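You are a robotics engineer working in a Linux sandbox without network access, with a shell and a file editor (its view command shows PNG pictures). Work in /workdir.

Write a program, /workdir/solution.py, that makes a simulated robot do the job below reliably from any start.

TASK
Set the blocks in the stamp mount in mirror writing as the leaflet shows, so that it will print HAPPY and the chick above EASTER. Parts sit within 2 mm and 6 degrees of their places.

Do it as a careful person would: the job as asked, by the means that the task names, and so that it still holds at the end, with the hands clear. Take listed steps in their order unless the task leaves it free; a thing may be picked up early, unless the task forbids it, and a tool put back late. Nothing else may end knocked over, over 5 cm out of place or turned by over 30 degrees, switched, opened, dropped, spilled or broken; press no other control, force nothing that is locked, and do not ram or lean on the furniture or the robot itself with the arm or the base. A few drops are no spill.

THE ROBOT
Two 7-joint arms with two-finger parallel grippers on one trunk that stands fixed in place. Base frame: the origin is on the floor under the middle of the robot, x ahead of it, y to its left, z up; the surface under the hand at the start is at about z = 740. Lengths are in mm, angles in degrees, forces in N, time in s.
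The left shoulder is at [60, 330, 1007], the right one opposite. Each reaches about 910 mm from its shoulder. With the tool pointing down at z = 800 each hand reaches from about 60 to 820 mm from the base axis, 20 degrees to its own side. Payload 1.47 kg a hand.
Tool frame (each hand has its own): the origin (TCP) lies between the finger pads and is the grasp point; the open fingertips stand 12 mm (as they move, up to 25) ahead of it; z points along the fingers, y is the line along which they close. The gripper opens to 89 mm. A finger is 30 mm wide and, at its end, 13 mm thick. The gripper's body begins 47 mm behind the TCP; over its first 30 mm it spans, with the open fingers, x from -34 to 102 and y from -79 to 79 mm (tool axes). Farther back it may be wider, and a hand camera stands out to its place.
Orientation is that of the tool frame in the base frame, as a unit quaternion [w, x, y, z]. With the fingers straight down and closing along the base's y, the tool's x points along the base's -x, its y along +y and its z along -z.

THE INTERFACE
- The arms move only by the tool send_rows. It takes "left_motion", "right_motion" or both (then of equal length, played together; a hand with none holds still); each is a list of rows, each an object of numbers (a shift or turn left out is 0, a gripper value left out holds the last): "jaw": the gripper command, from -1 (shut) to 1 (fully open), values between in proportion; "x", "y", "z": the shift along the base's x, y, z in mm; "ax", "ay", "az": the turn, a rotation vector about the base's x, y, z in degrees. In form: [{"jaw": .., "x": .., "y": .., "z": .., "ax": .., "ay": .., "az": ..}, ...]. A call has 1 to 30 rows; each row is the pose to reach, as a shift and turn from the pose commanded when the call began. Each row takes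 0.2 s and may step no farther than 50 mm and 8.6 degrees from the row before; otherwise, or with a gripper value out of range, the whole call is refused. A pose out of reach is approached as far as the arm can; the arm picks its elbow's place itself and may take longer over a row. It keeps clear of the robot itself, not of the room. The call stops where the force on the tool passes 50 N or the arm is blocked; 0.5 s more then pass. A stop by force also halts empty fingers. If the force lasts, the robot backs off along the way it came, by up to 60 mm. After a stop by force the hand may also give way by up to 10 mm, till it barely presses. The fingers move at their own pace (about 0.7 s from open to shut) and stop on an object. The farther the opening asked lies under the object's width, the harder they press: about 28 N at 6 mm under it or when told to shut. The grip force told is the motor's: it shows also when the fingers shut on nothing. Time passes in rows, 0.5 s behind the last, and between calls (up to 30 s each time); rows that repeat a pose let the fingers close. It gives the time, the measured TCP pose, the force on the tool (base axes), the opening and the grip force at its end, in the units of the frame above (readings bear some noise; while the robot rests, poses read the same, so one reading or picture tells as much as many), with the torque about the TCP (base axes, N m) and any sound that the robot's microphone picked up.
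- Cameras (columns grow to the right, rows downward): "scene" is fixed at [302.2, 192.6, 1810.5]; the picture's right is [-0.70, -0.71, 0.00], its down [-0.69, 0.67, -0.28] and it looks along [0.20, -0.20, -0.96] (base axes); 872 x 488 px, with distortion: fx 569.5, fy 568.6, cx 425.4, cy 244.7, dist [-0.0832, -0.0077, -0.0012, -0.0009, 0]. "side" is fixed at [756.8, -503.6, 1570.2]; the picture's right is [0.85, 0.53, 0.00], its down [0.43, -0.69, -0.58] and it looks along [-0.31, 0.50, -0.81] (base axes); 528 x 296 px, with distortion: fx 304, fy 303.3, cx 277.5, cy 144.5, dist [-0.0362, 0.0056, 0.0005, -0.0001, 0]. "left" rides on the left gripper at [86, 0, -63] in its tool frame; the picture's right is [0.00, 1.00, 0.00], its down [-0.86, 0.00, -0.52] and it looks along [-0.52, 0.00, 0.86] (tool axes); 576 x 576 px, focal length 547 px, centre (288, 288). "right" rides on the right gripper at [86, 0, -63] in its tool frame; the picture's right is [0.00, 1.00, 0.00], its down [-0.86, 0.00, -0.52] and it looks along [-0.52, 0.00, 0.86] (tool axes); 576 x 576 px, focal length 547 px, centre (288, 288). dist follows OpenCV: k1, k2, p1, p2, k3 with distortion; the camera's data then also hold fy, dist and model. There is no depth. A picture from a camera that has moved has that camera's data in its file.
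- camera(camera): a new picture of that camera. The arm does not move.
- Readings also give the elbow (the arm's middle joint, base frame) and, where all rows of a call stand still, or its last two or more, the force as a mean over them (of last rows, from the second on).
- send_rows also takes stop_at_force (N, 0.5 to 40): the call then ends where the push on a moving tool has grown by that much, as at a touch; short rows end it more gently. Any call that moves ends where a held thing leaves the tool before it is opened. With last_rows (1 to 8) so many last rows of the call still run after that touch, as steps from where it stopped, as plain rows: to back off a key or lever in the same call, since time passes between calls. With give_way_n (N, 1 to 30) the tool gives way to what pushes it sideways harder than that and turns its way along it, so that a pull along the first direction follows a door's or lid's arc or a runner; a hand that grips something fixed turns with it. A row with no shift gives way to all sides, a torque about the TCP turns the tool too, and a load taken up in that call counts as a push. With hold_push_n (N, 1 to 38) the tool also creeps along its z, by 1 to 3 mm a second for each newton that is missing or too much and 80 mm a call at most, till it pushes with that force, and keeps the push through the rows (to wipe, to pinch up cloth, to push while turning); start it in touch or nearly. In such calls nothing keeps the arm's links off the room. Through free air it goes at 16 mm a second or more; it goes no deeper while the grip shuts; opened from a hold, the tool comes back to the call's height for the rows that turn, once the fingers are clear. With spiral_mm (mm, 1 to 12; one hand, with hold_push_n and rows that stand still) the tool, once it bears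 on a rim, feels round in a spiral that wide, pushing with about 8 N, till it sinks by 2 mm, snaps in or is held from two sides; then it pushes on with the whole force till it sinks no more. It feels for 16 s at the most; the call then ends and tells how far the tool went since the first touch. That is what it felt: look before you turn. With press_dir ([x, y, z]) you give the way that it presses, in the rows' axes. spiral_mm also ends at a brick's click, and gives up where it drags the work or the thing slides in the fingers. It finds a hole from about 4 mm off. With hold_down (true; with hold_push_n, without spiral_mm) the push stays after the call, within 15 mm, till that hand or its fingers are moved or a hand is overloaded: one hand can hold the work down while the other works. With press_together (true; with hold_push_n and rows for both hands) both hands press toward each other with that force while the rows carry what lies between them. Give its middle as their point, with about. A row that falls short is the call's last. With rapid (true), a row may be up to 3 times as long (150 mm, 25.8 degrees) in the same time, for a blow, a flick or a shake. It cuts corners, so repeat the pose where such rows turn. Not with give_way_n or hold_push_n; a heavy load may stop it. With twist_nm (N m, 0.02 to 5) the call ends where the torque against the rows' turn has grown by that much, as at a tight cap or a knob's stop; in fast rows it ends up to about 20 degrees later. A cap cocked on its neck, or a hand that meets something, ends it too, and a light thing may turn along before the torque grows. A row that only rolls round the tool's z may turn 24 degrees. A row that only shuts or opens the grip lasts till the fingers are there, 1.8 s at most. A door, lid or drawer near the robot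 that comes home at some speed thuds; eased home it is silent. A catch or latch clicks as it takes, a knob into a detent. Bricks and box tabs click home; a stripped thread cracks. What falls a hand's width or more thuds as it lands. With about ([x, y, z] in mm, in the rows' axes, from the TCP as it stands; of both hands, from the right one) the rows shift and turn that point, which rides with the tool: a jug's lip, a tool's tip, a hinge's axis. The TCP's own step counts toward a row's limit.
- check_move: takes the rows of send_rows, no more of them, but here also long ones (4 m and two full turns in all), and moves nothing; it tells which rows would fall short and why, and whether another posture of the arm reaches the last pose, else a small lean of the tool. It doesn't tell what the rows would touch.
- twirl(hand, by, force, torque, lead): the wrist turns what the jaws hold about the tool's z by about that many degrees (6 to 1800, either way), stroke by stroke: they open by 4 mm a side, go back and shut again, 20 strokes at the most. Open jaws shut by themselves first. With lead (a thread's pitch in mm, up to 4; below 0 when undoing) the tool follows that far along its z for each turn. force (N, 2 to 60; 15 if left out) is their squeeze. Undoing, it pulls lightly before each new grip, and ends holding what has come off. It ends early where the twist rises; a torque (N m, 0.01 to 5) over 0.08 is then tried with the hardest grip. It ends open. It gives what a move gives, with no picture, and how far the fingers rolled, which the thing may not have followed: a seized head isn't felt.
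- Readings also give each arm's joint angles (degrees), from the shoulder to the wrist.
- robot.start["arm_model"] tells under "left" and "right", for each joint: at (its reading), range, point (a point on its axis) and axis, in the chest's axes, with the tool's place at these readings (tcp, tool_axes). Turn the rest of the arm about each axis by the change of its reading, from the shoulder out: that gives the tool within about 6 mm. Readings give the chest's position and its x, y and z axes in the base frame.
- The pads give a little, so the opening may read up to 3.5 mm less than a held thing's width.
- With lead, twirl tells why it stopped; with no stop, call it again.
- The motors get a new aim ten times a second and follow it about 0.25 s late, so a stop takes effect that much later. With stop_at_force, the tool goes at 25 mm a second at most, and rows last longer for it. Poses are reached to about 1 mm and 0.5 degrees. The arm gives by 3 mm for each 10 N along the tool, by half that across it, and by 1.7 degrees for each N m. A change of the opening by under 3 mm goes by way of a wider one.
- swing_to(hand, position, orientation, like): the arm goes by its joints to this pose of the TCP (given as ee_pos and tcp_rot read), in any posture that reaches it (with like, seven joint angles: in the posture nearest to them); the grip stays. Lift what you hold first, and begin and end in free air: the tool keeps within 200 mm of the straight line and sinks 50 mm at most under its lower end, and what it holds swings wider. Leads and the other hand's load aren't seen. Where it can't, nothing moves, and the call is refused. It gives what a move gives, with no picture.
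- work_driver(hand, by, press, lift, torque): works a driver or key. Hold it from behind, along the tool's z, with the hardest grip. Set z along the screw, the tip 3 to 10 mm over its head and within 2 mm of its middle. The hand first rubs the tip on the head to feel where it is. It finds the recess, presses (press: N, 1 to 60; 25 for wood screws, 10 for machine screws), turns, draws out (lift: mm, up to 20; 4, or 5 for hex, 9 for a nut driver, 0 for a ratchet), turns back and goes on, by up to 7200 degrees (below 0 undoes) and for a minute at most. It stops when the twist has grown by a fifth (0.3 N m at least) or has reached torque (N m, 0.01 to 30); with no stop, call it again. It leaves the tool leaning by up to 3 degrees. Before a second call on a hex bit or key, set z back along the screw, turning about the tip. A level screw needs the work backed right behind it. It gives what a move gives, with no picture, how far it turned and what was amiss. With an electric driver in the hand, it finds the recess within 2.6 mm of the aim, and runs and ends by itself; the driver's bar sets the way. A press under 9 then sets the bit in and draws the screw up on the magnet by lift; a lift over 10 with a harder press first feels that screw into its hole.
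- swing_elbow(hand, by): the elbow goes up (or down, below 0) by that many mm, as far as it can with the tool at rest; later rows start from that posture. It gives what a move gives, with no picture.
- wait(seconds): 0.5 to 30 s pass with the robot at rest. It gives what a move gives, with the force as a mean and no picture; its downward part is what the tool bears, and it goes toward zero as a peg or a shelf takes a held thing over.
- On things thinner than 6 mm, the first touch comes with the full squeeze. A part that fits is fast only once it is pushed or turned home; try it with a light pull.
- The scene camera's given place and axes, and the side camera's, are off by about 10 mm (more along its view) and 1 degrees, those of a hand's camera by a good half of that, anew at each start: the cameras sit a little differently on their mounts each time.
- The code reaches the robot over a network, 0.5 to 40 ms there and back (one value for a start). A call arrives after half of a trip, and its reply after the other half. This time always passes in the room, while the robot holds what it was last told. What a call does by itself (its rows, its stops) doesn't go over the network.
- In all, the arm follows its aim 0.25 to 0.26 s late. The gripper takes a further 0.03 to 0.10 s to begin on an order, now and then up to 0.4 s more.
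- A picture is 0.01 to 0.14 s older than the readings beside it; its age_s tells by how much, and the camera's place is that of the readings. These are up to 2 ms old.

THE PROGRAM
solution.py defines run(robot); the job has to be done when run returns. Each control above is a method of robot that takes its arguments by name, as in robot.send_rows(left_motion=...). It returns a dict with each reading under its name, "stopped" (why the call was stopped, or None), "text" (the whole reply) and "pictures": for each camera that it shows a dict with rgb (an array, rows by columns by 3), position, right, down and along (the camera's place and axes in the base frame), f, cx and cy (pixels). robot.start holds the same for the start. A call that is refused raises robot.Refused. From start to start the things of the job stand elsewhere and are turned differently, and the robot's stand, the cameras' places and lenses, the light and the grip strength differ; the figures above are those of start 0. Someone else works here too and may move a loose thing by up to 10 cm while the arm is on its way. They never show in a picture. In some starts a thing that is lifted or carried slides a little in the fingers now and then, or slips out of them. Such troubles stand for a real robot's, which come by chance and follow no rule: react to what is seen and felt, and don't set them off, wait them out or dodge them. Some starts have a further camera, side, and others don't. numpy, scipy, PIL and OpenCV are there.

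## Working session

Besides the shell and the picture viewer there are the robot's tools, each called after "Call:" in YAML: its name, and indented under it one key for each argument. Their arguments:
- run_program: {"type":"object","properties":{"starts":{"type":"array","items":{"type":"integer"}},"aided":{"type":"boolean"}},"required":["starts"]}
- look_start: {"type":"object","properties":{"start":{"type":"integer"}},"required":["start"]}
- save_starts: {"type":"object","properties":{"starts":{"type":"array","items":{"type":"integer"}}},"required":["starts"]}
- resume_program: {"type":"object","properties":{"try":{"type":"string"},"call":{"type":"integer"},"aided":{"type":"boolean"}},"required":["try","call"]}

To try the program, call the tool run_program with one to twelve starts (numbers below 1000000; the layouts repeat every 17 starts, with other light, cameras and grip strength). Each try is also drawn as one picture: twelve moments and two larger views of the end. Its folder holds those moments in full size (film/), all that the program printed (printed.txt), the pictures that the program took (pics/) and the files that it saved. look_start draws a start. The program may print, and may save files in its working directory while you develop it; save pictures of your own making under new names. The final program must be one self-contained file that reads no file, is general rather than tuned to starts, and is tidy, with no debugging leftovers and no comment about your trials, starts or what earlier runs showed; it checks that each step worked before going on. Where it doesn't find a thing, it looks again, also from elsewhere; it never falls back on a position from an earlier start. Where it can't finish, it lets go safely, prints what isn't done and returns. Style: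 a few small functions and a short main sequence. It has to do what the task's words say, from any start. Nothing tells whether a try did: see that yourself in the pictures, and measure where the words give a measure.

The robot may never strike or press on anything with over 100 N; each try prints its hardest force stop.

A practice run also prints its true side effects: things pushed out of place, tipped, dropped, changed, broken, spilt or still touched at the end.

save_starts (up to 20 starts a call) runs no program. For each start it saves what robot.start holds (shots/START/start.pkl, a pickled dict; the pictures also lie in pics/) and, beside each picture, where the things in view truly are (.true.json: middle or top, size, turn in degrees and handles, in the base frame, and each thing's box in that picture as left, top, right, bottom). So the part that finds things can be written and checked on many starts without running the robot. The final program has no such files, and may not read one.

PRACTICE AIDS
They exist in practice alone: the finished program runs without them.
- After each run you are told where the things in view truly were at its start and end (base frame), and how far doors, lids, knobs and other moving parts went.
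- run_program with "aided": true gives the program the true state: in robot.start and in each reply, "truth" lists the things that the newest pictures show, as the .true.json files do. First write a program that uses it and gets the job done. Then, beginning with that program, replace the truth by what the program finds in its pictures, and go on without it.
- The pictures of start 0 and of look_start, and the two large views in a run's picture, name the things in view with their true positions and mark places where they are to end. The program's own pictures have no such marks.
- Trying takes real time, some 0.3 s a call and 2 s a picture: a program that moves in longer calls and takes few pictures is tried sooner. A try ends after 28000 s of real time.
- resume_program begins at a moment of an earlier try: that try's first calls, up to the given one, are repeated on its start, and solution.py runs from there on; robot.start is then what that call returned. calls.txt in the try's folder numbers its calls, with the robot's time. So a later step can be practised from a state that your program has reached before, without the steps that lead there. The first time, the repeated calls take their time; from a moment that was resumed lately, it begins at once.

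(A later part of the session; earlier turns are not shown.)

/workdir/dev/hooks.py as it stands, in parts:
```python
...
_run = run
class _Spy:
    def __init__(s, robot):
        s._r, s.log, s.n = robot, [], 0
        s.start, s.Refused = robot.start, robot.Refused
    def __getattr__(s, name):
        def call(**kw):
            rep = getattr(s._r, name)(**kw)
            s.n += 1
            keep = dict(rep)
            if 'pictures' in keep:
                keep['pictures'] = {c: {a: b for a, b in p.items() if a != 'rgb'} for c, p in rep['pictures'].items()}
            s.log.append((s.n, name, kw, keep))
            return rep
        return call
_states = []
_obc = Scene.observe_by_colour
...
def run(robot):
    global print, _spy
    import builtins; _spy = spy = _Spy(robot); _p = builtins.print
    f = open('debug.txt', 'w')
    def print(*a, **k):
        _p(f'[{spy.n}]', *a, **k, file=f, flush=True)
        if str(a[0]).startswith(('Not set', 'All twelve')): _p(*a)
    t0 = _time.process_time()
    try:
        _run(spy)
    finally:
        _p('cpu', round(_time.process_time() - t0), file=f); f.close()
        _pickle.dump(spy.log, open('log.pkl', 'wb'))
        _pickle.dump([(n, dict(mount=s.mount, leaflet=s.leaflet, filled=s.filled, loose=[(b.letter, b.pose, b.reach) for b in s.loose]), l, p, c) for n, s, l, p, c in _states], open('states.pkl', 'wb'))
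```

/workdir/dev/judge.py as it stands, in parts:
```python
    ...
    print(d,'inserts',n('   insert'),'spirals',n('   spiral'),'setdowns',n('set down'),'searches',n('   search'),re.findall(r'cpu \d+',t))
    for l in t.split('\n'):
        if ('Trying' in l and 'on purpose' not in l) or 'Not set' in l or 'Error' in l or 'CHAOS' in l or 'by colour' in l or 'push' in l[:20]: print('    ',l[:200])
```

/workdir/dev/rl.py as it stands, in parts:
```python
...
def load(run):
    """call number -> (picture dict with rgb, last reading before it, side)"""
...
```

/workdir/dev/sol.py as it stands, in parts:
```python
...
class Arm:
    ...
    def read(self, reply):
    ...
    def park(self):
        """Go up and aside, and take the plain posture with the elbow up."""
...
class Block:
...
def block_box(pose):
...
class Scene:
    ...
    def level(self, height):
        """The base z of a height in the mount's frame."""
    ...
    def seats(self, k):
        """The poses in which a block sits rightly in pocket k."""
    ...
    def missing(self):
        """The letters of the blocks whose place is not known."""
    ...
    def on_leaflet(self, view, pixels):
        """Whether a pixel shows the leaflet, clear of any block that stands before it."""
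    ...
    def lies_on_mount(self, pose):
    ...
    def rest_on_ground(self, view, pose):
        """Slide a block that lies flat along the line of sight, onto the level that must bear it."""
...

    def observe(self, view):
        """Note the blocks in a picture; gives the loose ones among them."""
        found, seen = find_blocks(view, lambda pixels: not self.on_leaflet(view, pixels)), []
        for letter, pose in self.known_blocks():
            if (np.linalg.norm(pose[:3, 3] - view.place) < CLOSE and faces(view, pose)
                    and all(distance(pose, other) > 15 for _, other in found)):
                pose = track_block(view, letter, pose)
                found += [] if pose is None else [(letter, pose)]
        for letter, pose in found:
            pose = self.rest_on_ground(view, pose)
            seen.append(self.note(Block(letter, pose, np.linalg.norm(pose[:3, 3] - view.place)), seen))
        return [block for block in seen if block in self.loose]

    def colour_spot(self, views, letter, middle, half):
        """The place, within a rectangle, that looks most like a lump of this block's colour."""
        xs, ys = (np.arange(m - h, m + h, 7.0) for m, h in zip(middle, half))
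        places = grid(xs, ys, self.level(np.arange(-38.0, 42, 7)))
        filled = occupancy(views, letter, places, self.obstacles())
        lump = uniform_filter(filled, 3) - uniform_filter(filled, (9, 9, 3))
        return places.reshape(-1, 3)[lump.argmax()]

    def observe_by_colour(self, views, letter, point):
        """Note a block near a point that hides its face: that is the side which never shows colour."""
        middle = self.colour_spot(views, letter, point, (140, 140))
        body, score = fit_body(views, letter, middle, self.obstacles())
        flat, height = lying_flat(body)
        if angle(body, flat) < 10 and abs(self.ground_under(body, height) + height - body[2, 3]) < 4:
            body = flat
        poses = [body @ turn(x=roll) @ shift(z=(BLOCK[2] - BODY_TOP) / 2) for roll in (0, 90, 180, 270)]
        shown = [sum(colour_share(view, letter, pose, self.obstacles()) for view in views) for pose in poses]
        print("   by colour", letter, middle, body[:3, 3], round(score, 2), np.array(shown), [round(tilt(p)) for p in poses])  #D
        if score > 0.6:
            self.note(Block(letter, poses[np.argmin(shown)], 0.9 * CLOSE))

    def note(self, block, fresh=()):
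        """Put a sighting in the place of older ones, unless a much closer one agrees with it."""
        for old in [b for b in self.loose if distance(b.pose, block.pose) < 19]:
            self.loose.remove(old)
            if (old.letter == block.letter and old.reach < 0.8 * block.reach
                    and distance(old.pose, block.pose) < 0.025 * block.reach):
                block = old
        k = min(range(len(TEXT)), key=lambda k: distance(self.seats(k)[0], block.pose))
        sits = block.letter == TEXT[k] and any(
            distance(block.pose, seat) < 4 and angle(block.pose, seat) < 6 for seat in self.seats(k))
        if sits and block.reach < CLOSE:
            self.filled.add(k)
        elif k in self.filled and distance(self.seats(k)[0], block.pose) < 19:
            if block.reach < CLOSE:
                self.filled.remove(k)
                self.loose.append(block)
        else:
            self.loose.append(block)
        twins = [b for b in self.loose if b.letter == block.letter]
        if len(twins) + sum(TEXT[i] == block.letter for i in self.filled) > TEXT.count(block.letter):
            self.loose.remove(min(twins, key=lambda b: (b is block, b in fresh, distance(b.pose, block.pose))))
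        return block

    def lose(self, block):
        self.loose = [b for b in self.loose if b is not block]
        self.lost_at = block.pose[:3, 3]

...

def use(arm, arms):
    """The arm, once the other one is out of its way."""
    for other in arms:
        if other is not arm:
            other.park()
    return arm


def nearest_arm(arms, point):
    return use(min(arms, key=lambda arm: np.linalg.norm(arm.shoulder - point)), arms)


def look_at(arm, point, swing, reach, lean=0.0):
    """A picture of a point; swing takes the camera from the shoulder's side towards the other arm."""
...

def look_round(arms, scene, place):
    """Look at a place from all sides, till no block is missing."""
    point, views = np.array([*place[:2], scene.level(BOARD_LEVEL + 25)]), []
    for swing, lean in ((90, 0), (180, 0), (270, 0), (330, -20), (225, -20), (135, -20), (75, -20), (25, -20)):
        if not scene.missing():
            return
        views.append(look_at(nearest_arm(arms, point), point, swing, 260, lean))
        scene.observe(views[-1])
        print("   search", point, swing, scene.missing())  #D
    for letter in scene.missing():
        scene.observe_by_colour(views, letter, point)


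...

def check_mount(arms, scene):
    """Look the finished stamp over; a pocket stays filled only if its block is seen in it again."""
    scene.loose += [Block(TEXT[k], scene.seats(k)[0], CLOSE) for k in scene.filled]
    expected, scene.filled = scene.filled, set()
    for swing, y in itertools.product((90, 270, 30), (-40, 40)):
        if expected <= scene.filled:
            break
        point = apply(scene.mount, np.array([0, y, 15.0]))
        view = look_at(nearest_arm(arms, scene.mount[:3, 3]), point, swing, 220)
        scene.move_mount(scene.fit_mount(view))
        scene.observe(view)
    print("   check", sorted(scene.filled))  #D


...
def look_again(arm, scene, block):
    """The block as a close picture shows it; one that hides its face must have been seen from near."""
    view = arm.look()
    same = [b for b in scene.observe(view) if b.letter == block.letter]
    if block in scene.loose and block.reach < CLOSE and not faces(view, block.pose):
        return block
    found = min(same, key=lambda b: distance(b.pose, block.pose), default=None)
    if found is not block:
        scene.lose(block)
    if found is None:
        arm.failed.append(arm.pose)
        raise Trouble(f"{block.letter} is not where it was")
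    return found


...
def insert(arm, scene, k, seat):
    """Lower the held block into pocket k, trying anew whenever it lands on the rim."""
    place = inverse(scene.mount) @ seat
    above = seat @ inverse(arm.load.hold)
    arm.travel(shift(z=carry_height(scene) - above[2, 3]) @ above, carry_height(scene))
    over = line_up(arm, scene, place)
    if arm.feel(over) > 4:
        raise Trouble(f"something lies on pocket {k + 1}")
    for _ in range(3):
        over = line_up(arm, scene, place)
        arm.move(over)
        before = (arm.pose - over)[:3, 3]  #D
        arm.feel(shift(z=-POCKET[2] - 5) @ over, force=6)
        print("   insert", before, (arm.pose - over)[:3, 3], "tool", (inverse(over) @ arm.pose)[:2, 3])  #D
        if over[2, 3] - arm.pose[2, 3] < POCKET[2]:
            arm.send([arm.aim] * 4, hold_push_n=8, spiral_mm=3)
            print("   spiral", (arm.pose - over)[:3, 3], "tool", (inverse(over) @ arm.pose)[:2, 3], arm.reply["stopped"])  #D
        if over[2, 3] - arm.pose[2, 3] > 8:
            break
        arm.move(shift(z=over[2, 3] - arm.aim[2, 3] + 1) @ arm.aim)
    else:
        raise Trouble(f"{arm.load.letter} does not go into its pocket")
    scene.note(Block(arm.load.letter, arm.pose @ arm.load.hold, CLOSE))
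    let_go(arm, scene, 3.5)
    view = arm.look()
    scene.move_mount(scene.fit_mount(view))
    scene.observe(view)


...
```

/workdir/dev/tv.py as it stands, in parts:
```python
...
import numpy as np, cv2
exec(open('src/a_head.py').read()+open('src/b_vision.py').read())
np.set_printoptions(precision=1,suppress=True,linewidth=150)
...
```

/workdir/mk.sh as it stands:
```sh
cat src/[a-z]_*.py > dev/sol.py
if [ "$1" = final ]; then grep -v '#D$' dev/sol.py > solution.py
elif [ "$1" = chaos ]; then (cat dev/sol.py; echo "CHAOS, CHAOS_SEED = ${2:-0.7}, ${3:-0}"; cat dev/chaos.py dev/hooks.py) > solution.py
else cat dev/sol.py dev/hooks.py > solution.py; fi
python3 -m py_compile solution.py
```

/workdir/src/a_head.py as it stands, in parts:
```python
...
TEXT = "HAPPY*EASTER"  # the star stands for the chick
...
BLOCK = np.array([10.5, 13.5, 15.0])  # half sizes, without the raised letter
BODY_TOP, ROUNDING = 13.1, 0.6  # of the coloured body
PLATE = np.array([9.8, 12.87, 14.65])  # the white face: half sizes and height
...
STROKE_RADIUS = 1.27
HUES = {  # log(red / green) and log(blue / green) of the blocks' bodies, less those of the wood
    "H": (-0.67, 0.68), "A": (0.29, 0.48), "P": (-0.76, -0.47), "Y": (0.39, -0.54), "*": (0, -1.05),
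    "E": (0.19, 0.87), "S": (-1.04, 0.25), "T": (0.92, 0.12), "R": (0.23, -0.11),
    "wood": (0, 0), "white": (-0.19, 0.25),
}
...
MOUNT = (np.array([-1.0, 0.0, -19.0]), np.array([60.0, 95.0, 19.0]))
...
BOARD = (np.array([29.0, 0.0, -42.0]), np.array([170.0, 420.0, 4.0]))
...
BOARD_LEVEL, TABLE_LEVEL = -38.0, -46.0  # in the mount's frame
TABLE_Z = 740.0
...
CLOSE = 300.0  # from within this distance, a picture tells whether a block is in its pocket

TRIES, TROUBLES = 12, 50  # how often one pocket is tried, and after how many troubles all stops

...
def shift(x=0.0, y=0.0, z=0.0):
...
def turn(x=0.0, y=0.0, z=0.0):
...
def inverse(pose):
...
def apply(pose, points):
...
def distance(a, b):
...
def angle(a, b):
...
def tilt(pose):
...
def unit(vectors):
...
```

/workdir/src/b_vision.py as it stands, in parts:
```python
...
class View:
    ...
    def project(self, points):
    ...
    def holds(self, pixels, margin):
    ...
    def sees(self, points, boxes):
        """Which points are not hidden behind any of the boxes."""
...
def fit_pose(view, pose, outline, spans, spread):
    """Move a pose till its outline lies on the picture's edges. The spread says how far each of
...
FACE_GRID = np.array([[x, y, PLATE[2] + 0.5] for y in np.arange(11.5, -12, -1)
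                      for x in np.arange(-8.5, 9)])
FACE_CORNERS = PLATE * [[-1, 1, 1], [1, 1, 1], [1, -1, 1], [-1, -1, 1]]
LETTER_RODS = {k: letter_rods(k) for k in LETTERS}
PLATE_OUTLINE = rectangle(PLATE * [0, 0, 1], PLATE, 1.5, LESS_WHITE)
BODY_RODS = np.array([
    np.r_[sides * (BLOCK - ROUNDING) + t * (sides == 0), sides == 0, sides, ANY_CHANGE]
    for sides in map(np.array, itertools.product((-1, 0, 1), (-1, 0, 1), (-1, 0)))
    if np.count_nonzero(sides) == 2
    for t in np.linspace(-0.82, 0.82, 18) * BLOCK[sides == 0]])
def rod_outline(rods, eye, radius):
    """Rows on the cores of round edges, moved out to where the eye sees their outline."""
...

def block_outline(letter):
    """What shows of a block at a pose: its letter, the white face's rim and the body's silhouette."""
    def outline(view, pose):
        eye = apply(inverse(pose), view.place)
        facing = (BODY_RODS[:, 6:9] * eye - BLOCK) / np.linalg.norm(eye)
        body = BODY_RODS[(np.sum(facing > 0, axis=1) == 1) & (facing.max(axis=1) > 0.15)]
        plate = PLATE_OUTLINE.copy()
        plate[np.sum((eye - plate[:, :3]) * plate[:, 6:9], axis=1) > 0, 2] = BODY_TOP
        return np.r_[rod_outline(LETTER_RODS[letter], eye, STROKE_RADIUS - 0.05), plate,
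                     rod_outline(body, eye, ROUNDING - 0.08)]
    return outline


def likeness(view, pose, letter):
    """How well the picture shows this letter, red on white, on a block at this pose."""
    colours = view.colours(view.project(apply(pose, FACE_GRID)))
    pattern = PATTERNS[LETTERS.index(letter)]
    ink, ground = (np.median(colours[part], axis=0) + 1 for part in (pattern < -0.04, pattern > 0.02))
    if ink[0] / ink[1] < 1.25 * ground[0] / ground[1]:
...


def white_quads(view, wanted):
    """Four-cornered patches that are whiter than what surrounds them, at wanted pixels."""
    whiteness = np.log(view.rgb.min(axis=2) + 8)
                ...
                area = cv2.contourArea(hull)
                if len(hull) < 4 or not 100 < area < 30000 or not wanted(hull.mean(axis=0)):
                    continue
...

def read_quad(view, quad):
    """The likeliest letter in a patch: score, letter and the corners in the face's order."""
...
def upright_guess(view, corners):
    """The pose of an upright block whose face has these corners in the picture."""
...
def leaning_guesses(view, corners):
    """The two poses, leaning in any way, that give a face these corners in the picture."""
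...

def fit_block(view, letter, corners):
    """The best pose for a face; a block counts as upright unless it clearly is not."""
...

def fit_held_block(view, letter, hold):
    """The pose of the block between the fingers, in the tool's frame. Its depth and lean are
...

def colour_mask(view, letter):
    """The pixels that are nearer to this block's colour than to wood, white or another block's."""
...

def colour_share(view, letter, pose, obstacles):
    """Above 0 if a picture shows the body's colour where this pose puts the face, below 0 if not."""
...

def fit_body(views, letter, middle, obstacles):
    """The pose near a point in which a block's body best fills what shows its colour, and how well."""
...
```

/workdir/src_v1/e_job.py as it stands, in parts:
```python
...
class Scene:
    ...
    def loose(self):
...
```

View /workdir/v/o.png

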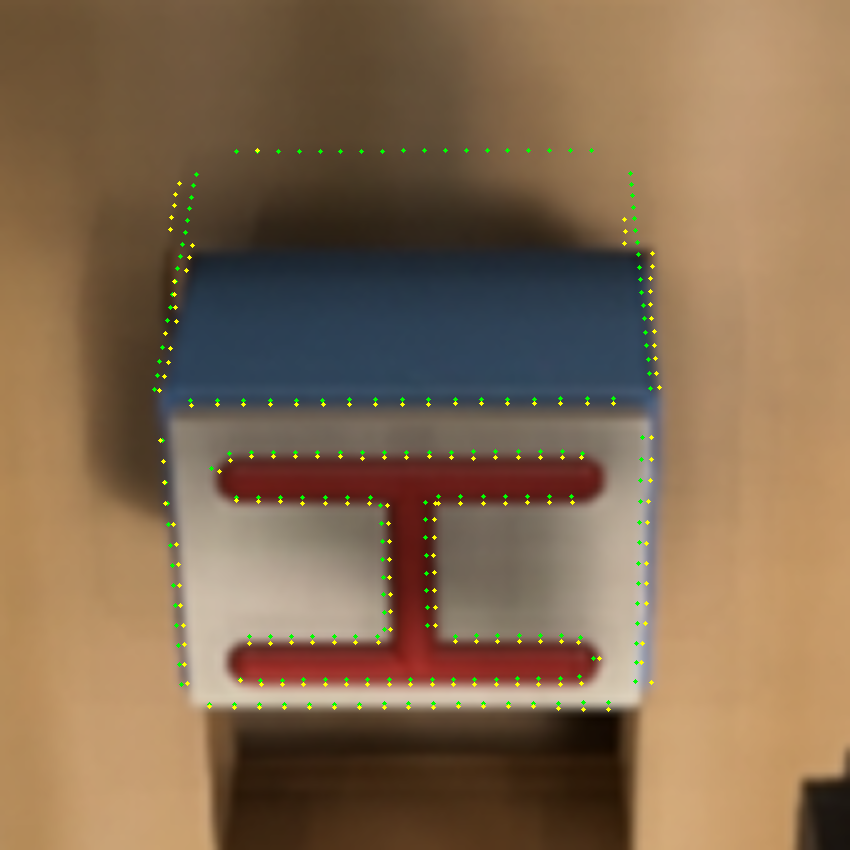

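```bash
cd /workdir && cat > dev/ed.py <<'E'
def sub(path, old, new, count=1):
    s=open(path).read()
    assert old in s, (path, old)
    open(path,'w').write(s.replace(old,new,count))
def cut(path, start, end, new):
    s=open(path).read(); a=s.index(start); b=s.index(end,a) if end else len(s)
    open(path,'w').write(s[:a]+new+s[b:])
E
python3 - <<'E'
import sys; sys.path.insert(0,'dev'); from ed import *
V='src/b_vision.py'
cut(V,'def block_outline','def likeness','''def block_outline(letter, boxes=()):
    """What shows of a block: its letter, the face's rim, and its body where no box hides it."""
    def outline(view, pose):
        eye = apply(inverse(pose), view.place)
        facing = (BODY_RODS[:, 6:9] * eye - BLOCK) / np.linalg.norm(eye)
        body = BODY_RODS[(np.sum(facing > 0, axis=1) == 1) & (facing.max(axis=1) > 0.15)]
        body = body[view.sees(apply(pose, body[:, :3]), boxes)]
        plate = PLATE_OUTLINE.copy()
        plate[np.sum((eye - plate[:, :3]) * plate[:, 6:9], axis=1) > 0, 2] = BODY_TOP
        return np.r_[rod_outline(LETTER_RODS[letter], eye, STROKE_RADIUS - 0.05), plate,
                     rod_outline(body, eye, ROUNDING - 0.08)]
    return outline


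''')
cut(V,'def fit_block','def fit_held_block','''def fit_block(view, outline, corners):
    """The support and the best pose for a face; a block counts as upright unless it clearly is not."""
    span = max(2.0, np.linalg.norm(corners[0] - corners[2]) / 20)
    spans = (span, span * 0.7, 1.5)
    pose, support = fit_pose(view, upright_guess(view, corners), outline, spans,
                             [20, 20, 20, 0.02, 0.02, 10])
    fits = [(support + 0.12, pose)]
    if support < 0.85:
        for guess in leaning_guesses(view, corners):
            pose, support = fit_pose(view, guess, outline, spans, [20, 20, 20, 10, 10, 10])
            fits.append((support, pose))
    return max(fits, key=lambda fit: fit[0])


def faces(view, pose, least):
    """Whether a block's face is inside the picture and seen from at least this angle over its plane."""
    return (unit(apply(inverse(pose), view.place) - PLATE * [0, 0, 1])[2] > np.sin(np.radians(least))
            and view.holds(view.project(apply(pose, FACE_CORNERS)), 4).all())


def confirm_block(view, letter, corners, boxes):
    """The pose of a block whose face is thought to have these corners, if the picture bears it out."""
    outline = block_outline(letter, boxes)
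    support, pose = fit_block(view, outline, corners)
    for _ in range(2):
        if 0.45 < support < 0.97 and likeness(view, pose, letter) > 0.75:
            again = fit_block(view, outline, view.project(apply(pose, FACE_CORNERS)))
            support, pose = max((support, pose), again, key=lambda fit: fit[0])
    real = support > 0.7 and likeness(view, pose, letter) > 0.75 and faces(view, pose, 20)
    print("      fit", letter, round(support, 2), pose[:3, 3], round(tilt(pose)), real) if VERBOSE else None  #D
    return pose if real and -15 < pose[2, 3] - TABLE_Z < 120 else None


def find_blocks(view, wanted, boxes):
    """Letter and pose of each block whose face shows; wanted(letter, pixel) leaves some out."""
    readings = sorted((read_quad(view, quad) for quad in white_quads(view)), key=lambda r: -r[0])
    found, tried = [], []
    for score, letter, corners in readings:
        middle, size = corners.mean(axis=0), np.linalg.norm(corners[0] - corners[2])
        before = [read for read, at in tried if np.linalg.norm(middle - at) < 0.3 * size]
        if score < 0.55 or "done" in before or before.count(letter) >= 3 or len(before) >= 6:
            continue
        pose = confirm_block(view, letter, corners, boxes) if wanted(letter, middle) else None
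        tried.append((letter if pose is None else "done", middle))
        if pose is not None:
            found.append((letter, pose))
    return found


def likest_pose(view, letter, pose, shifts, yaws):
    """Among small shifts and turns of a pose, the one at which the letter shows best, if it does."""
    guesses = [shift(x, y) @ pose @ turn(z=yaw) for x, y, yaw in itertools.product(shifts, shifts, yaws)]
    guess = max(guesses, key=lambda guess: likeness(view, guess, letter))
    return guess if likeness(view, guess, letter) > 0.6 else None


def track_block(view, letter, pose, boxes):
    """The pose of a block that is expected near this one, whatever lies behind it; or None."""
    guess = likest_pose(view, letter, pose, np.arange(-7.2, 7.3, 1.2), (-7, 0, 7))
    if guess is not None:
        return confirm_block(view, letter, view.project(apply(guess, FACE_CORNERS)), boxes)
    return None


def shows_seated(view, letter, seat, boxes):
    """Whether the picture shows this letter on a block that sits level and at full depth."""
    guess = likest_pose(view, letter, seat, (-1.2, 0, 1.2), (0,)) if faces(view, seat, 30) else None
    if guess is None:
        return False
    pose, support = fit_pose(view, guess, block_outline(letter, boxes), (3, 2, 1.5), [1, 1, 0.1, 0.2, 0.2, 1])
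    print("      seated", letter, round(support, 2), (pose - seat)[:3, 3], round(angle(pose, seat), 1), round(likeness(view, pose, letter), 2))  #D
    return (support > 0.65 and likeness(view, pose, letter) > 0.75
            and distance(pose, seat) < 2 and angle(pose, seat) < 5)


''')
sub(V,'def white_quads(view, wanted):','def white_quads(view):')
sub(V,'surrounds them, at wanted pixels.','surrounds them.')
sub(V,' or not wanted(hull.mean(axis=0))','')
sub('src/a_head.py','TRIES, TROUBLES','VERBOSE = False  #D\nTRIES, TROUBLES')
cut(V,'def colour_mask','def fit_body','''def colour_votes(view, letter, points, obstacles):
    """1 where a point shows in this block's colour, -1 in another, 0 if hidden or on a face."""
    pixels, votes = view.project(points), np.zeros(len(points))
    seen = view.holds(pixels, 1)
    seen[seen] = view.sees(points[seen], obstacles + view.hand)
    columns, rows = np.round(pixels[seen]).astype(int).T
    hues = np.log((view.rgb[..., ::2] + 4) / (view.rgb[..., 1:2] + 4))
    hues = hues[rows, columns] - np.median(hues[::4, ::4], axis=(0, 1))
    nearest = np.linalg.norm(hues[:, None] - list(HUES.values()), axis=2).argmin(axis=1)
    votes[seen] = np.array([1 if name == letter else 0 if name in ("white", "T") else -1
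                            for name in HUES])[nearest]
    return votes, seen


def face_evidence(view, letter, pose, obstacles):
    """Above 0 if a picture shows the body's colour where this pose puts the face, below 0 if white."""
    points = apply(pose, FACE_GRID[::7] * [0.8, 0.8, 0.9])
    votes, seen = colour_votes(view, letter, points, obstacles)
    frontal = max(unit(view.place - points.mean(axis=0)) @ pose[:3, 2], 0)
    return frontal * np.sum((votes[seen] > 0) - 0.7) / len(points)


def occupancy(views, letter, places, obstacles):
    """For a grid of places, how likely each is to lie inside a block of this colour."""
    votes = np.array([colour_votes(view, letter, places.reshape(-1, 3), obstacles)[0] for view in views])
    share = (np.sum(votes > 0, axis=0) + 0.3) / (np.sum(votes != 0, axis=0) + 0.6)
    return share.reshape(places.shape[:-1]) ** 2


''')

S='src/d_scene.py'
cut(S,'    def observe(self','    def colour_spot','''    def mount_boxes(self):
        """The mount and the blocks that are set in it."""
        return [(self.mount @ shift(*MOUNT[0]), MOUNT[1])] + [block_box(self.seats(k)[0]) for k in self.filled]

    def may_be_loose(self, view, letter, pixel):
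        """Whether a letter read at a pixel is neither on the leaflet nor on a block that is set."""
        for k in self.filled:
            face = view.project(apply(self.seats(k)[0], FACE_CORNERS))
            if letter == TEXT[k] and np.linalg.norm(face.mean(axis=0) - pixel) < 0.25 * np.ptp(face, axis=0).max():
                return False
        return not self.on_leaflet(view, pixel[None])

    def observe_pockets(self, view):
        """Note the pockets that a close picture shows to be rightly filled."""
        for k in set(range(len(TEXT))) - self.filled:
            seat = self.seats(k)[0]
            if distance(seat, view.pose) < CLOSE and shows_seated(view, TEXT[k], seat, self.mount_boxes()):
                self.loose = [block for block in self.loose if distance(block.pose, seat) > 19]
                self.filled.add(k)

    def observe(self, view):
        """Note the blocks in a picture; gives the loose ones among them."""
        self.observe_pockets(view)
        boxes, seen = self.mount_boxes(), []
        found = find_blocks(view, lambda letter, pixel: self.may_be_loose(view, letter, pixel), boxes)
        for block in self.loose:
            if (distance(block.pose, view.pose) < CLOSE and faces(view, block.pose, 25)
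                    and all(distance(block.pose, other) > 15 for _, other in found)):
                pose = track_block(view, block.letter, block.pose, boxes)
                found += [] if pose is None else [(block.letter, pose)]
        for letter, pose in found:
            pose = self.rest_on_ground(view, pose)
            seen.append(self.note(Block(letter, pose, distance(pose, view.pose)), seen))
        return [block for block in seen if block in self.loose]

''')
sub(S,'colour_share(','face_evidence(')
sub(S,'''        if score > 0.6:
            self.note(Block(letter, poses[np.argmin(shown)], 0.9 * CLOSE))
''','''        if score > 0.55:
            self.note(Block(letter, poses[np.argmin(shown)], CLOSE / 2))
''')
cut(S,'''        k = min(range(len(TEXT)), key''','        twins =','''        self.loose.append(block)
''')
sub(S,'''    def lose(self''','''    def toppled(self, point):
        """The blocks near a point that lie over, whose pose one picture does not tell well."""
        return [block for block in self.loose
                if tilt(block.pose) > 40 and np.linalg.norm(block.pose[:3, 3] - point) < 140]

    def lose(self''')

J='src/f_job.py'
cut(J,'def use(arm','def nearest_arm','''def use(arm, arms):
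    """The arm, once the other one is out of its way and its own shoulder is not wound up."""
    for other in arms:
        if other is not arm or (abs(arm.joints[2]) > 75 and arm.load is None):
            other.park()
    return arm


''')
cut(J,'def look_round','def check_mount','''def search_at(arms, scene, point, swing, reach, lean=0.0):
    """Note the blocks round a point; gives the picture in a list, empty if the arm cannot get there."""
    try:
        view = look_at(nearest_arm(arms, point), point, swing, reach, lean)
    except Trouble as trouble:
        print("   search failed", trouble)  #D
        return []
    scene.observe(view)
    print("   search", point, swing, scene.missing())  #D
    return [view]


def look_round(arms, scene, place):
    """Look at a place from all sides, unless all blocks are found standing before that."""
    point, views = np.array([*place[:2], scene.level(BOARD_LEVEL + 30)]), []
    for swing, lean in ROUND_VIEWS:
        if not scene.missing() and not scene.toppled(point):
            return
        views += search_at(arms, scene, point, swing, 260, lean)
    toppled = scene.toppled(point)
    for block in toppled:
        scene.lose(block)
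    for letter in scene.missing() if len(views) > 2 else []:
        scene.observe_by_colour(views, letter, point)
    for block in toppled:
        print("   by face", block.letter, block.pose[:3, 3], round(tilt(block.pose)))  #D
        if block.letter in scene.missing():
            scene.note(block)


def search_blocks(arms, scene):
    """Look round the place where a block went missing, then over the table, till all are known."""
    views = []
    if scene.lost_at is not None:
        look_round(arms, scene, scene.lost_at)
    for side, swing, y, x in itertools.product((-1, 1), (40, 220), (110, 330), (70, -90)):
        if not scene.missing():
            return
        views += search_at(arms, scene, apply(scene.mount, np.array([x, side * y, BOARD_LEVEL])), swing, 380)
    for letter in scene.missing() if views else []:
        middle = apply(scene.mount, BOARD[0])
        look_round(arms, scene, scene.colour_spot(views, letter, middle, BOARD[1][:2] + 60))


''')
sub(J,'''

def use(arm''','''
ROUND_VIEWS = [(90, 0), (180, 0), (270, 0), (325, -20), (225, -20), (135, -20), (75, -20), (25, -20)]


def use(arm''')
sub(J,'not faces(view, block.pose)','not faces(view, block.pose, 35)')
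sub(J,'''    scene.note(Block(arm.load.letter, arm.pose @ arm.load.hold, CLOSE))
''','''    scene.note(Block(arm.load.letter, seat, CLOSE))
''')
H='dev/hooks.py'
sub(H,'''            rep = getattr''','''            if _time.time() - s.t0 > CAP: raise _Abort()
            rep = getattr''')
sub(H,'''        s.start, s.Refused''','''        s.t0 = _time.time()
        s.start, s.Refused''')
sub(H,'class _Spy:','CAP = globals().get("CAP", 900)\nclass _Abort(BaseException): pass\nclass _Spy:')
sub(H,'''        if str(a[0]).startswith(('Not set\'''','''        if str(a[0]).startswith('Trying') and 'purpose' not in a[0]:
            _count[a[0]] += 1
            if _count[a[0]] > 5 or _time.time() - spy.t0 > CAP: raise _Abort()
        if str(a[0]).startswith(('Not set\'''')
sub(H,'_states = []','_states, _count = [], Counter()')
sub(H,'''    finally:''','''    except _Abort:
        _p('ABORTED'); _p('ABORTED', file=f)
    finally:''')
sub(H,"_p('cpu', round(_time.process_time() - t0), file=f)","_p('cpu', round(_time.process_time() - t0), 'real', round(_time.time() - spy.t0), file=f)")
sub('dev/judge.py',"""    for l in t.split('\\n'):
        if""","""    shown=0
    for l in t.split('\\n'):
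        if shown>45: break
        if""")
sub('dev/judge.py',"print('    ',l[:200])","print('    ',l[:150].replace('Trying again, as ','! ')); shown+=1")
sub('dev/judge.py',"r'cpu \\d+'","r'cpu.*|ABORTED'")
sub('dev/judge.py',"or 'by colour' in l","or '   by ' in l or 'failed' in l")
E
sh mk.sh chaos && cat > dev/t_obs.py <<'E'
import sys; sys.path.insert(0,'dev'); import rl, numpy as np, sol, time, pickle
from sol import *
np.set_printoptions(precision=2, suppress=True, linewidth=200)
def scene_of(d):
    s=Scene(); s.mount,s.leaflet,s.filled=d['mount'],d['leaflet'],set(d['filled']); s.loose=[Block(*b) for b in d['loose']]; return s
if __name__=='__main__':
    L,P,get=rl.views('runs/011_start2',sol)
    s=Scene(); s.mount=shift(450.9,-74.8,785.84); 
    sol.VERBOSE=True
    print([(b.letter,b.pose[:3,3]) for b in s.observe(get(104))], s.filled)
    print(find_blocks(get(104),lambda *a:True,s.mount_boxes())[-1][1][:3,3])
    sol.VERBOSE=False
    L,P,get=rl.views('runs/011_start3',sol)
    st=pickle.load(open('runs/011_start3/states.pkl','rb'))[0]
    s=scene_of(st[1]); s.filled={0,1}; s.loose=[b for b in s.loose if not s.lies_on_mount(b.pose)]
    views=[get(n) for n in range(156,178,3)]
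    for v in views:
        t=time.time(); r=s.observe(v); print([(b.letter,b.pose[:3,3].round().tolist(),round(tilt(b.pose))) for b in r], s.filled, s.missing(), round(time.time()-t,1))
    t=time.time(); s.observe_by_colour(views,'P',st[3]); print(time.time()-t)
    for v in views:
        s.filled=set(); s.observe_pockets(v); print(s.filled)
E
python3 dev/t_obs.py
```

```text
      seated H 0.96 [-0.29  0.12  0.01] 0.4 0.98
      fit Y 1.05 [ 542.5  -102.8   762.19] 0 True
      fit * 0.14 [619.16  62.01 239.36] 0 False
      fit T 0.53 [ 476.5  -104.15  787.57] 0 False
      fit T 0.5 [ 476.48 -104.11  787.52] 0 False
      fit T 0.59 [ 476.56 -135.32  814.61] 101 False
      fit T 0.52 [ 476.5  -104.03  787.45] 0 False
      fit T 0.59 [ 476.56 -135.3   814.59] 101 False
      fit T 0.59 [ 476.56 -135.2   814.51] 101 False
      fit T 0.6 [476.28 -81.13 788.36] 0 False
      fit T 0.6 [476.28 -81.11 788.35] 0 False
[('Y', array([ 542.19, -103.37,  762.84]))] {0}
      fit Y 1.05 [ 542.5  -102.8   762.19] 0 True
      fit H 1.08 [ 476.61 -142.36  788.13] 0 True
      fit * 0.14 [619.16  62.01 239.36] 0 False
      fit T 0.53 [ 476.5  -104.15  787.57] 0 False
      fit T 0.5 [ 476.48 -104.11  787.52] 0 False
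      fit T 0.52 [ 476.5  -104.03  787.45] 0 False
      fit T 0.6 [476.28 -81.13 788.36] 0 False
      fit T 0.6 [476.28 -81.11 788.35] 0 False
[ 476.61 -142.36  788.13]
[] {0, 1} ['A', 'P'] 1.1
[('Y', [263.0, 63.0, 763.0], 0)] {0, 1} ['A', 'P'] 1.8
[] {0, 1} ['A', 'P'] 3.6
[] {0, 1} ['A', 'P'] 2.2
[('Y', [263.0, 62.0, 763.0], 0), ('T', [394.0, -5.0, 771.0], 25)] {0, 1} ['A', 'P'] 3.5
[] {0, 1} ['A', 'P'] 2.8
[] {0, 1} ['A', 'P'] 2.6
[('T', [455.0, -1.0, 772.0], 27)] {0, 1} ['A', 'P'] 3.1
   by colour P [426.    69.3  796.79] [425.57  64.08 796.81] 0.75 [0.78 1.11 0.   0.  ] [65, 25, 115, 155]
10.859786033630371
      seated H 0.94 [-0.45  0.49 -0.  ] 0.1 0.98
      seated A 0.99 [-0.14 -0.11 -0.01] 0.5 0.99
{0, 1}
      seated H 0.98 [-0.54  0.82 -0.  ] 0.1 0.98
      seated A 0.9 [-0.3   0.24  0.  ] 0.6 0.98
{0, 1}
      seated H 0.97 [-1.01 -0.05 -0.  ] 0.4 0.96
      seated A 0.78 [-0.87 -0.64 -0.  ] 0.3 0.94
{0, 1}
set()
set()
      seated H 0.91 [-0.44  0.87  0.01] 0.3 0.98
      seated A 0.85 [-0.25  0.17  0.01] 0.3 0.98
{0, 1}
      seated H 0.94 [-0.29  0.3   0.01] 0.2 0.98
      seated A 0.96 [ 0.07 -0.26 -0.  ] 0.5 0.98
{0, 1}
      seated A 0.74 [ 0.15 -0.53  0.01] 0.5 0.98
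{1}
```

```bash
cd /workdir && ls && wc -l src/*.py && cat mk.sh && cat src/a_head.py
```

```text
__pycache__
dev
mk.sh
pics
runs
shots
solution.py
src
src_v1
src_v2
start0
v
  124 src/a_head.py
  490 src/b_vision.py
  170 src/c_arm.py
  196 src/d_scene.py
   87 src/e_plan.py
  339 src/f_job.py
 1406 total
cat src/[a-z]_*.py > dev/sol.py
if [ "$1" = final ]; then grep -v '#D$' dev/sol.py > solution.py
elif [ "$1" = chaos ]; then (cat dev/sol.py; echo "CHAOS, CHAOS_SEED = ${2:-0.7}, ${3:-0}"; cat dev/chaos.py dev/hooks.py) > solution.py
else cat dev/sol.py dev/hooks.py > solution.py; fi
python3 -m py_compile solution.py
"""Set the letter blocks in the stamp mount, in mirror writing and in the leaflet's order.

Lengths are in mm and angles in degrees. A pose is a 4x4 matrix. A block's frame lies in its
middle, with z out of its face and y towards the head of its letter. The mount's frame lies on its
top, amid the pockets, with x away from the red stripe.
"""
import contextlib
import itertools
from collections import Counter, namedtuple

import cv2
import numpy as np
from scipy.ndimage import gaussian_filter, map_coordinates, uniform_filter
from scipy.optimize import least_squares
from scipy.spatial.transform import Rotation

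TEXT = "HAPPY*EASTER"  # the star stands for the chick
SAME_WHEN_TURNED = "HS"

BLOCK = np.array([10.5, 13.5, 15.0])  # half sizes, without the raised letter
BODY_TOP, ROUNDING = 13.1, 0.6  # of the coloured body
PLATE = np.array([9.8, 12.87, 14.65])  # the white face: half sizes and height
W, H = 6.22, 9.25  # half sizes of a letter's centre lines
BOWL = [(W, -H), (W, H), (-2.45, H), (-5.6, 7.4), (-W, 4.35), (-5.6, 0.95), (-2.45, -1), (W, -1)]
HOOK = [(-5.95, 6.6), (-3.15, H), (3.15, H), (5.95, 6.55), (5.95, 3.3), (3.25, 1), (0, 0)]
STROKES = {
    "H": [[(-W, -H), (-W, H)], [(W, -H), (W, H)], [(-W, 0), (W, 0)]],
    "A": [[(-W, -H), (0, H), (W, -H)], [(-4, -3.35), (4, -3.35)]],
    "P": [BOWL],
    "Y": [[(-W, H), (0, -0.35), (W, H)], [(0, -0.35), (0, -H)]],
    "E": [[(-W, H), (W, H), (W, -H), (-W, -H)], [(W, 0), (-3.75, 0)]],
    "S": [HOOK, [(-x, -y) for x, y in HOOK]],
    "T": [[(-6, H), (6, H)], [(0, H), (0, -H)]],
    "R": [BOWL, [(-0.6, -1), (-W, -H)]],
    "*": [[(-1.35, -7.1), (-1.35, -9.55)], [(3, -7.1), (3, -9.55)]],
}
STROKE_RADIUS = 1.27
HUES = {  # log(red / green) and log(blue / green) of the blocks' bodies, less those of the wood
    "H": (-0.67, 0.68), "A": (0.29, 0.48), "P": (-0.76, -0.47), "Y": (0.39, -0.54), "*": (0, -1.05),
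    "E": (0.19, 0.87), "S": (-1.04, 0.25), "T": (0.92, 0.12), "R": (0.23, -0.11),
    "wood": (0, 0), "white": (-0.19, 0.25),
}
CHICK_OVALS = [((-2.5, 6.4), (3.95, 3.95)), ((0.7, -1.95), (6.8, 5.3))]
CHICK_TIPS = [[(-9.4, 6.6), (-5.9, 7.85), (-5.9, 5.3)], [(9.1, 2.95), (5.1, 1.75), (6.4, -0.3)]]

POCKETS = [np.array([x, 27.0 * (k - 2.5), 0.0]) for x in (26.0, -26.0) for k in range(6)]
POCKET = np.array([14.0, 11.0, 13.0])  # half length, half width, depth
STRIPE = (np.array([-53.45, 0.0, 0.0]), np.array([4.0, 85.0]))  # middle, half sizes
MOUNT = (np.array([-1.0, 0.0, -19.0]), np.array([60.0, 95.0, 19.0]))
STOPS = (np.array([-1.0, 0.0, -33.0]), np.array([70.0, 105.0, 5.0]))
BOARD = (np.array([29.0, 0.0, -42.0]), np.array([170.0, 420.0, 4.0]))
TABLE = (np.array([0.0, 0.0, -96.0]), np.array([2000.0, 2000.0, 50.0]))
BOARD_LEVEL, TABLE_LEVEL = -38.0, -46.0  # in the mount's frame
TABLE_Z = 740.0
LEAFLET_LEAN = 25.0
CLOSE = 300.0  # from within this distance, a picture tells whether a block is in its pocket

VERBOSE = False  #D
TRIES, TROUBLES = 12, 50  # how often one pocket is tried, and after how many troubles all stops

CAMERA_AT = np.array([86.1, 0.0, -63.3])  # in the tool frame
CAMERA_AXES = np.array([[0, -0.8559, -0.5171], [1, 0, 0], [0, -0.5171, 0.8559]])


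# ---------------------------------------------------------------- geometry

def shift(x=0.0, y=0.0, z=0.0):
    pose = np.eye(4)
    pose[:3, 3] = x, y, z
    return pose


def turn(x=0.0, y=0.0, z=0.0):
    pose = np.eye(4)
    pose[:3, :3] = cv2.Rodrigues(np.radians([x, y, z], dtype=float))[0]
    return pose


def nudge(six):
    return shift(*six[:3]) @ turn(*six[3:6])


def make_pose(axes, place):
    pose = shift(*place)
    pose[:3, :3] = Rotation.from_matrix(axes).as_matrix()
    return pose


def inverse(pose):
    return np.linalg.inv(pose)


def apply(pose, points):
    return points @ pose[:3, :3].T + pose[:3, 3]


def turn_between(a, b):
    """The rotation vector, in base axes, that turns pose a into pose b."""
    return Rotation.from_matrix(b[:3, :3] @ a[:3, :3].T).as_rotvec(degrees=True)


def between(a, b, share):
    return make_pose((turn(*share * turn_between(a, b)) @ a)[:3, :3], (a + share * (b - a))[:3, 3])


def distance(a, b):
    return np.linalg.norm(a[:3, 3] - b[:3, 3])


def angle(a, b):
    return np.linalg.norm(turn_between(a, b))


def heading(vector):
    return np.degrees(np.arctan2(vector[1], vector[0]))


def tilt(pose):
    return np.degrees(np.arccos(np.clip(pose[2, 2], -1, 1)))


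def unit(vectors):
    return vectors / (np.linalg.norm(vectors, axis=-1, keepdims=True) + 1e-9)
```

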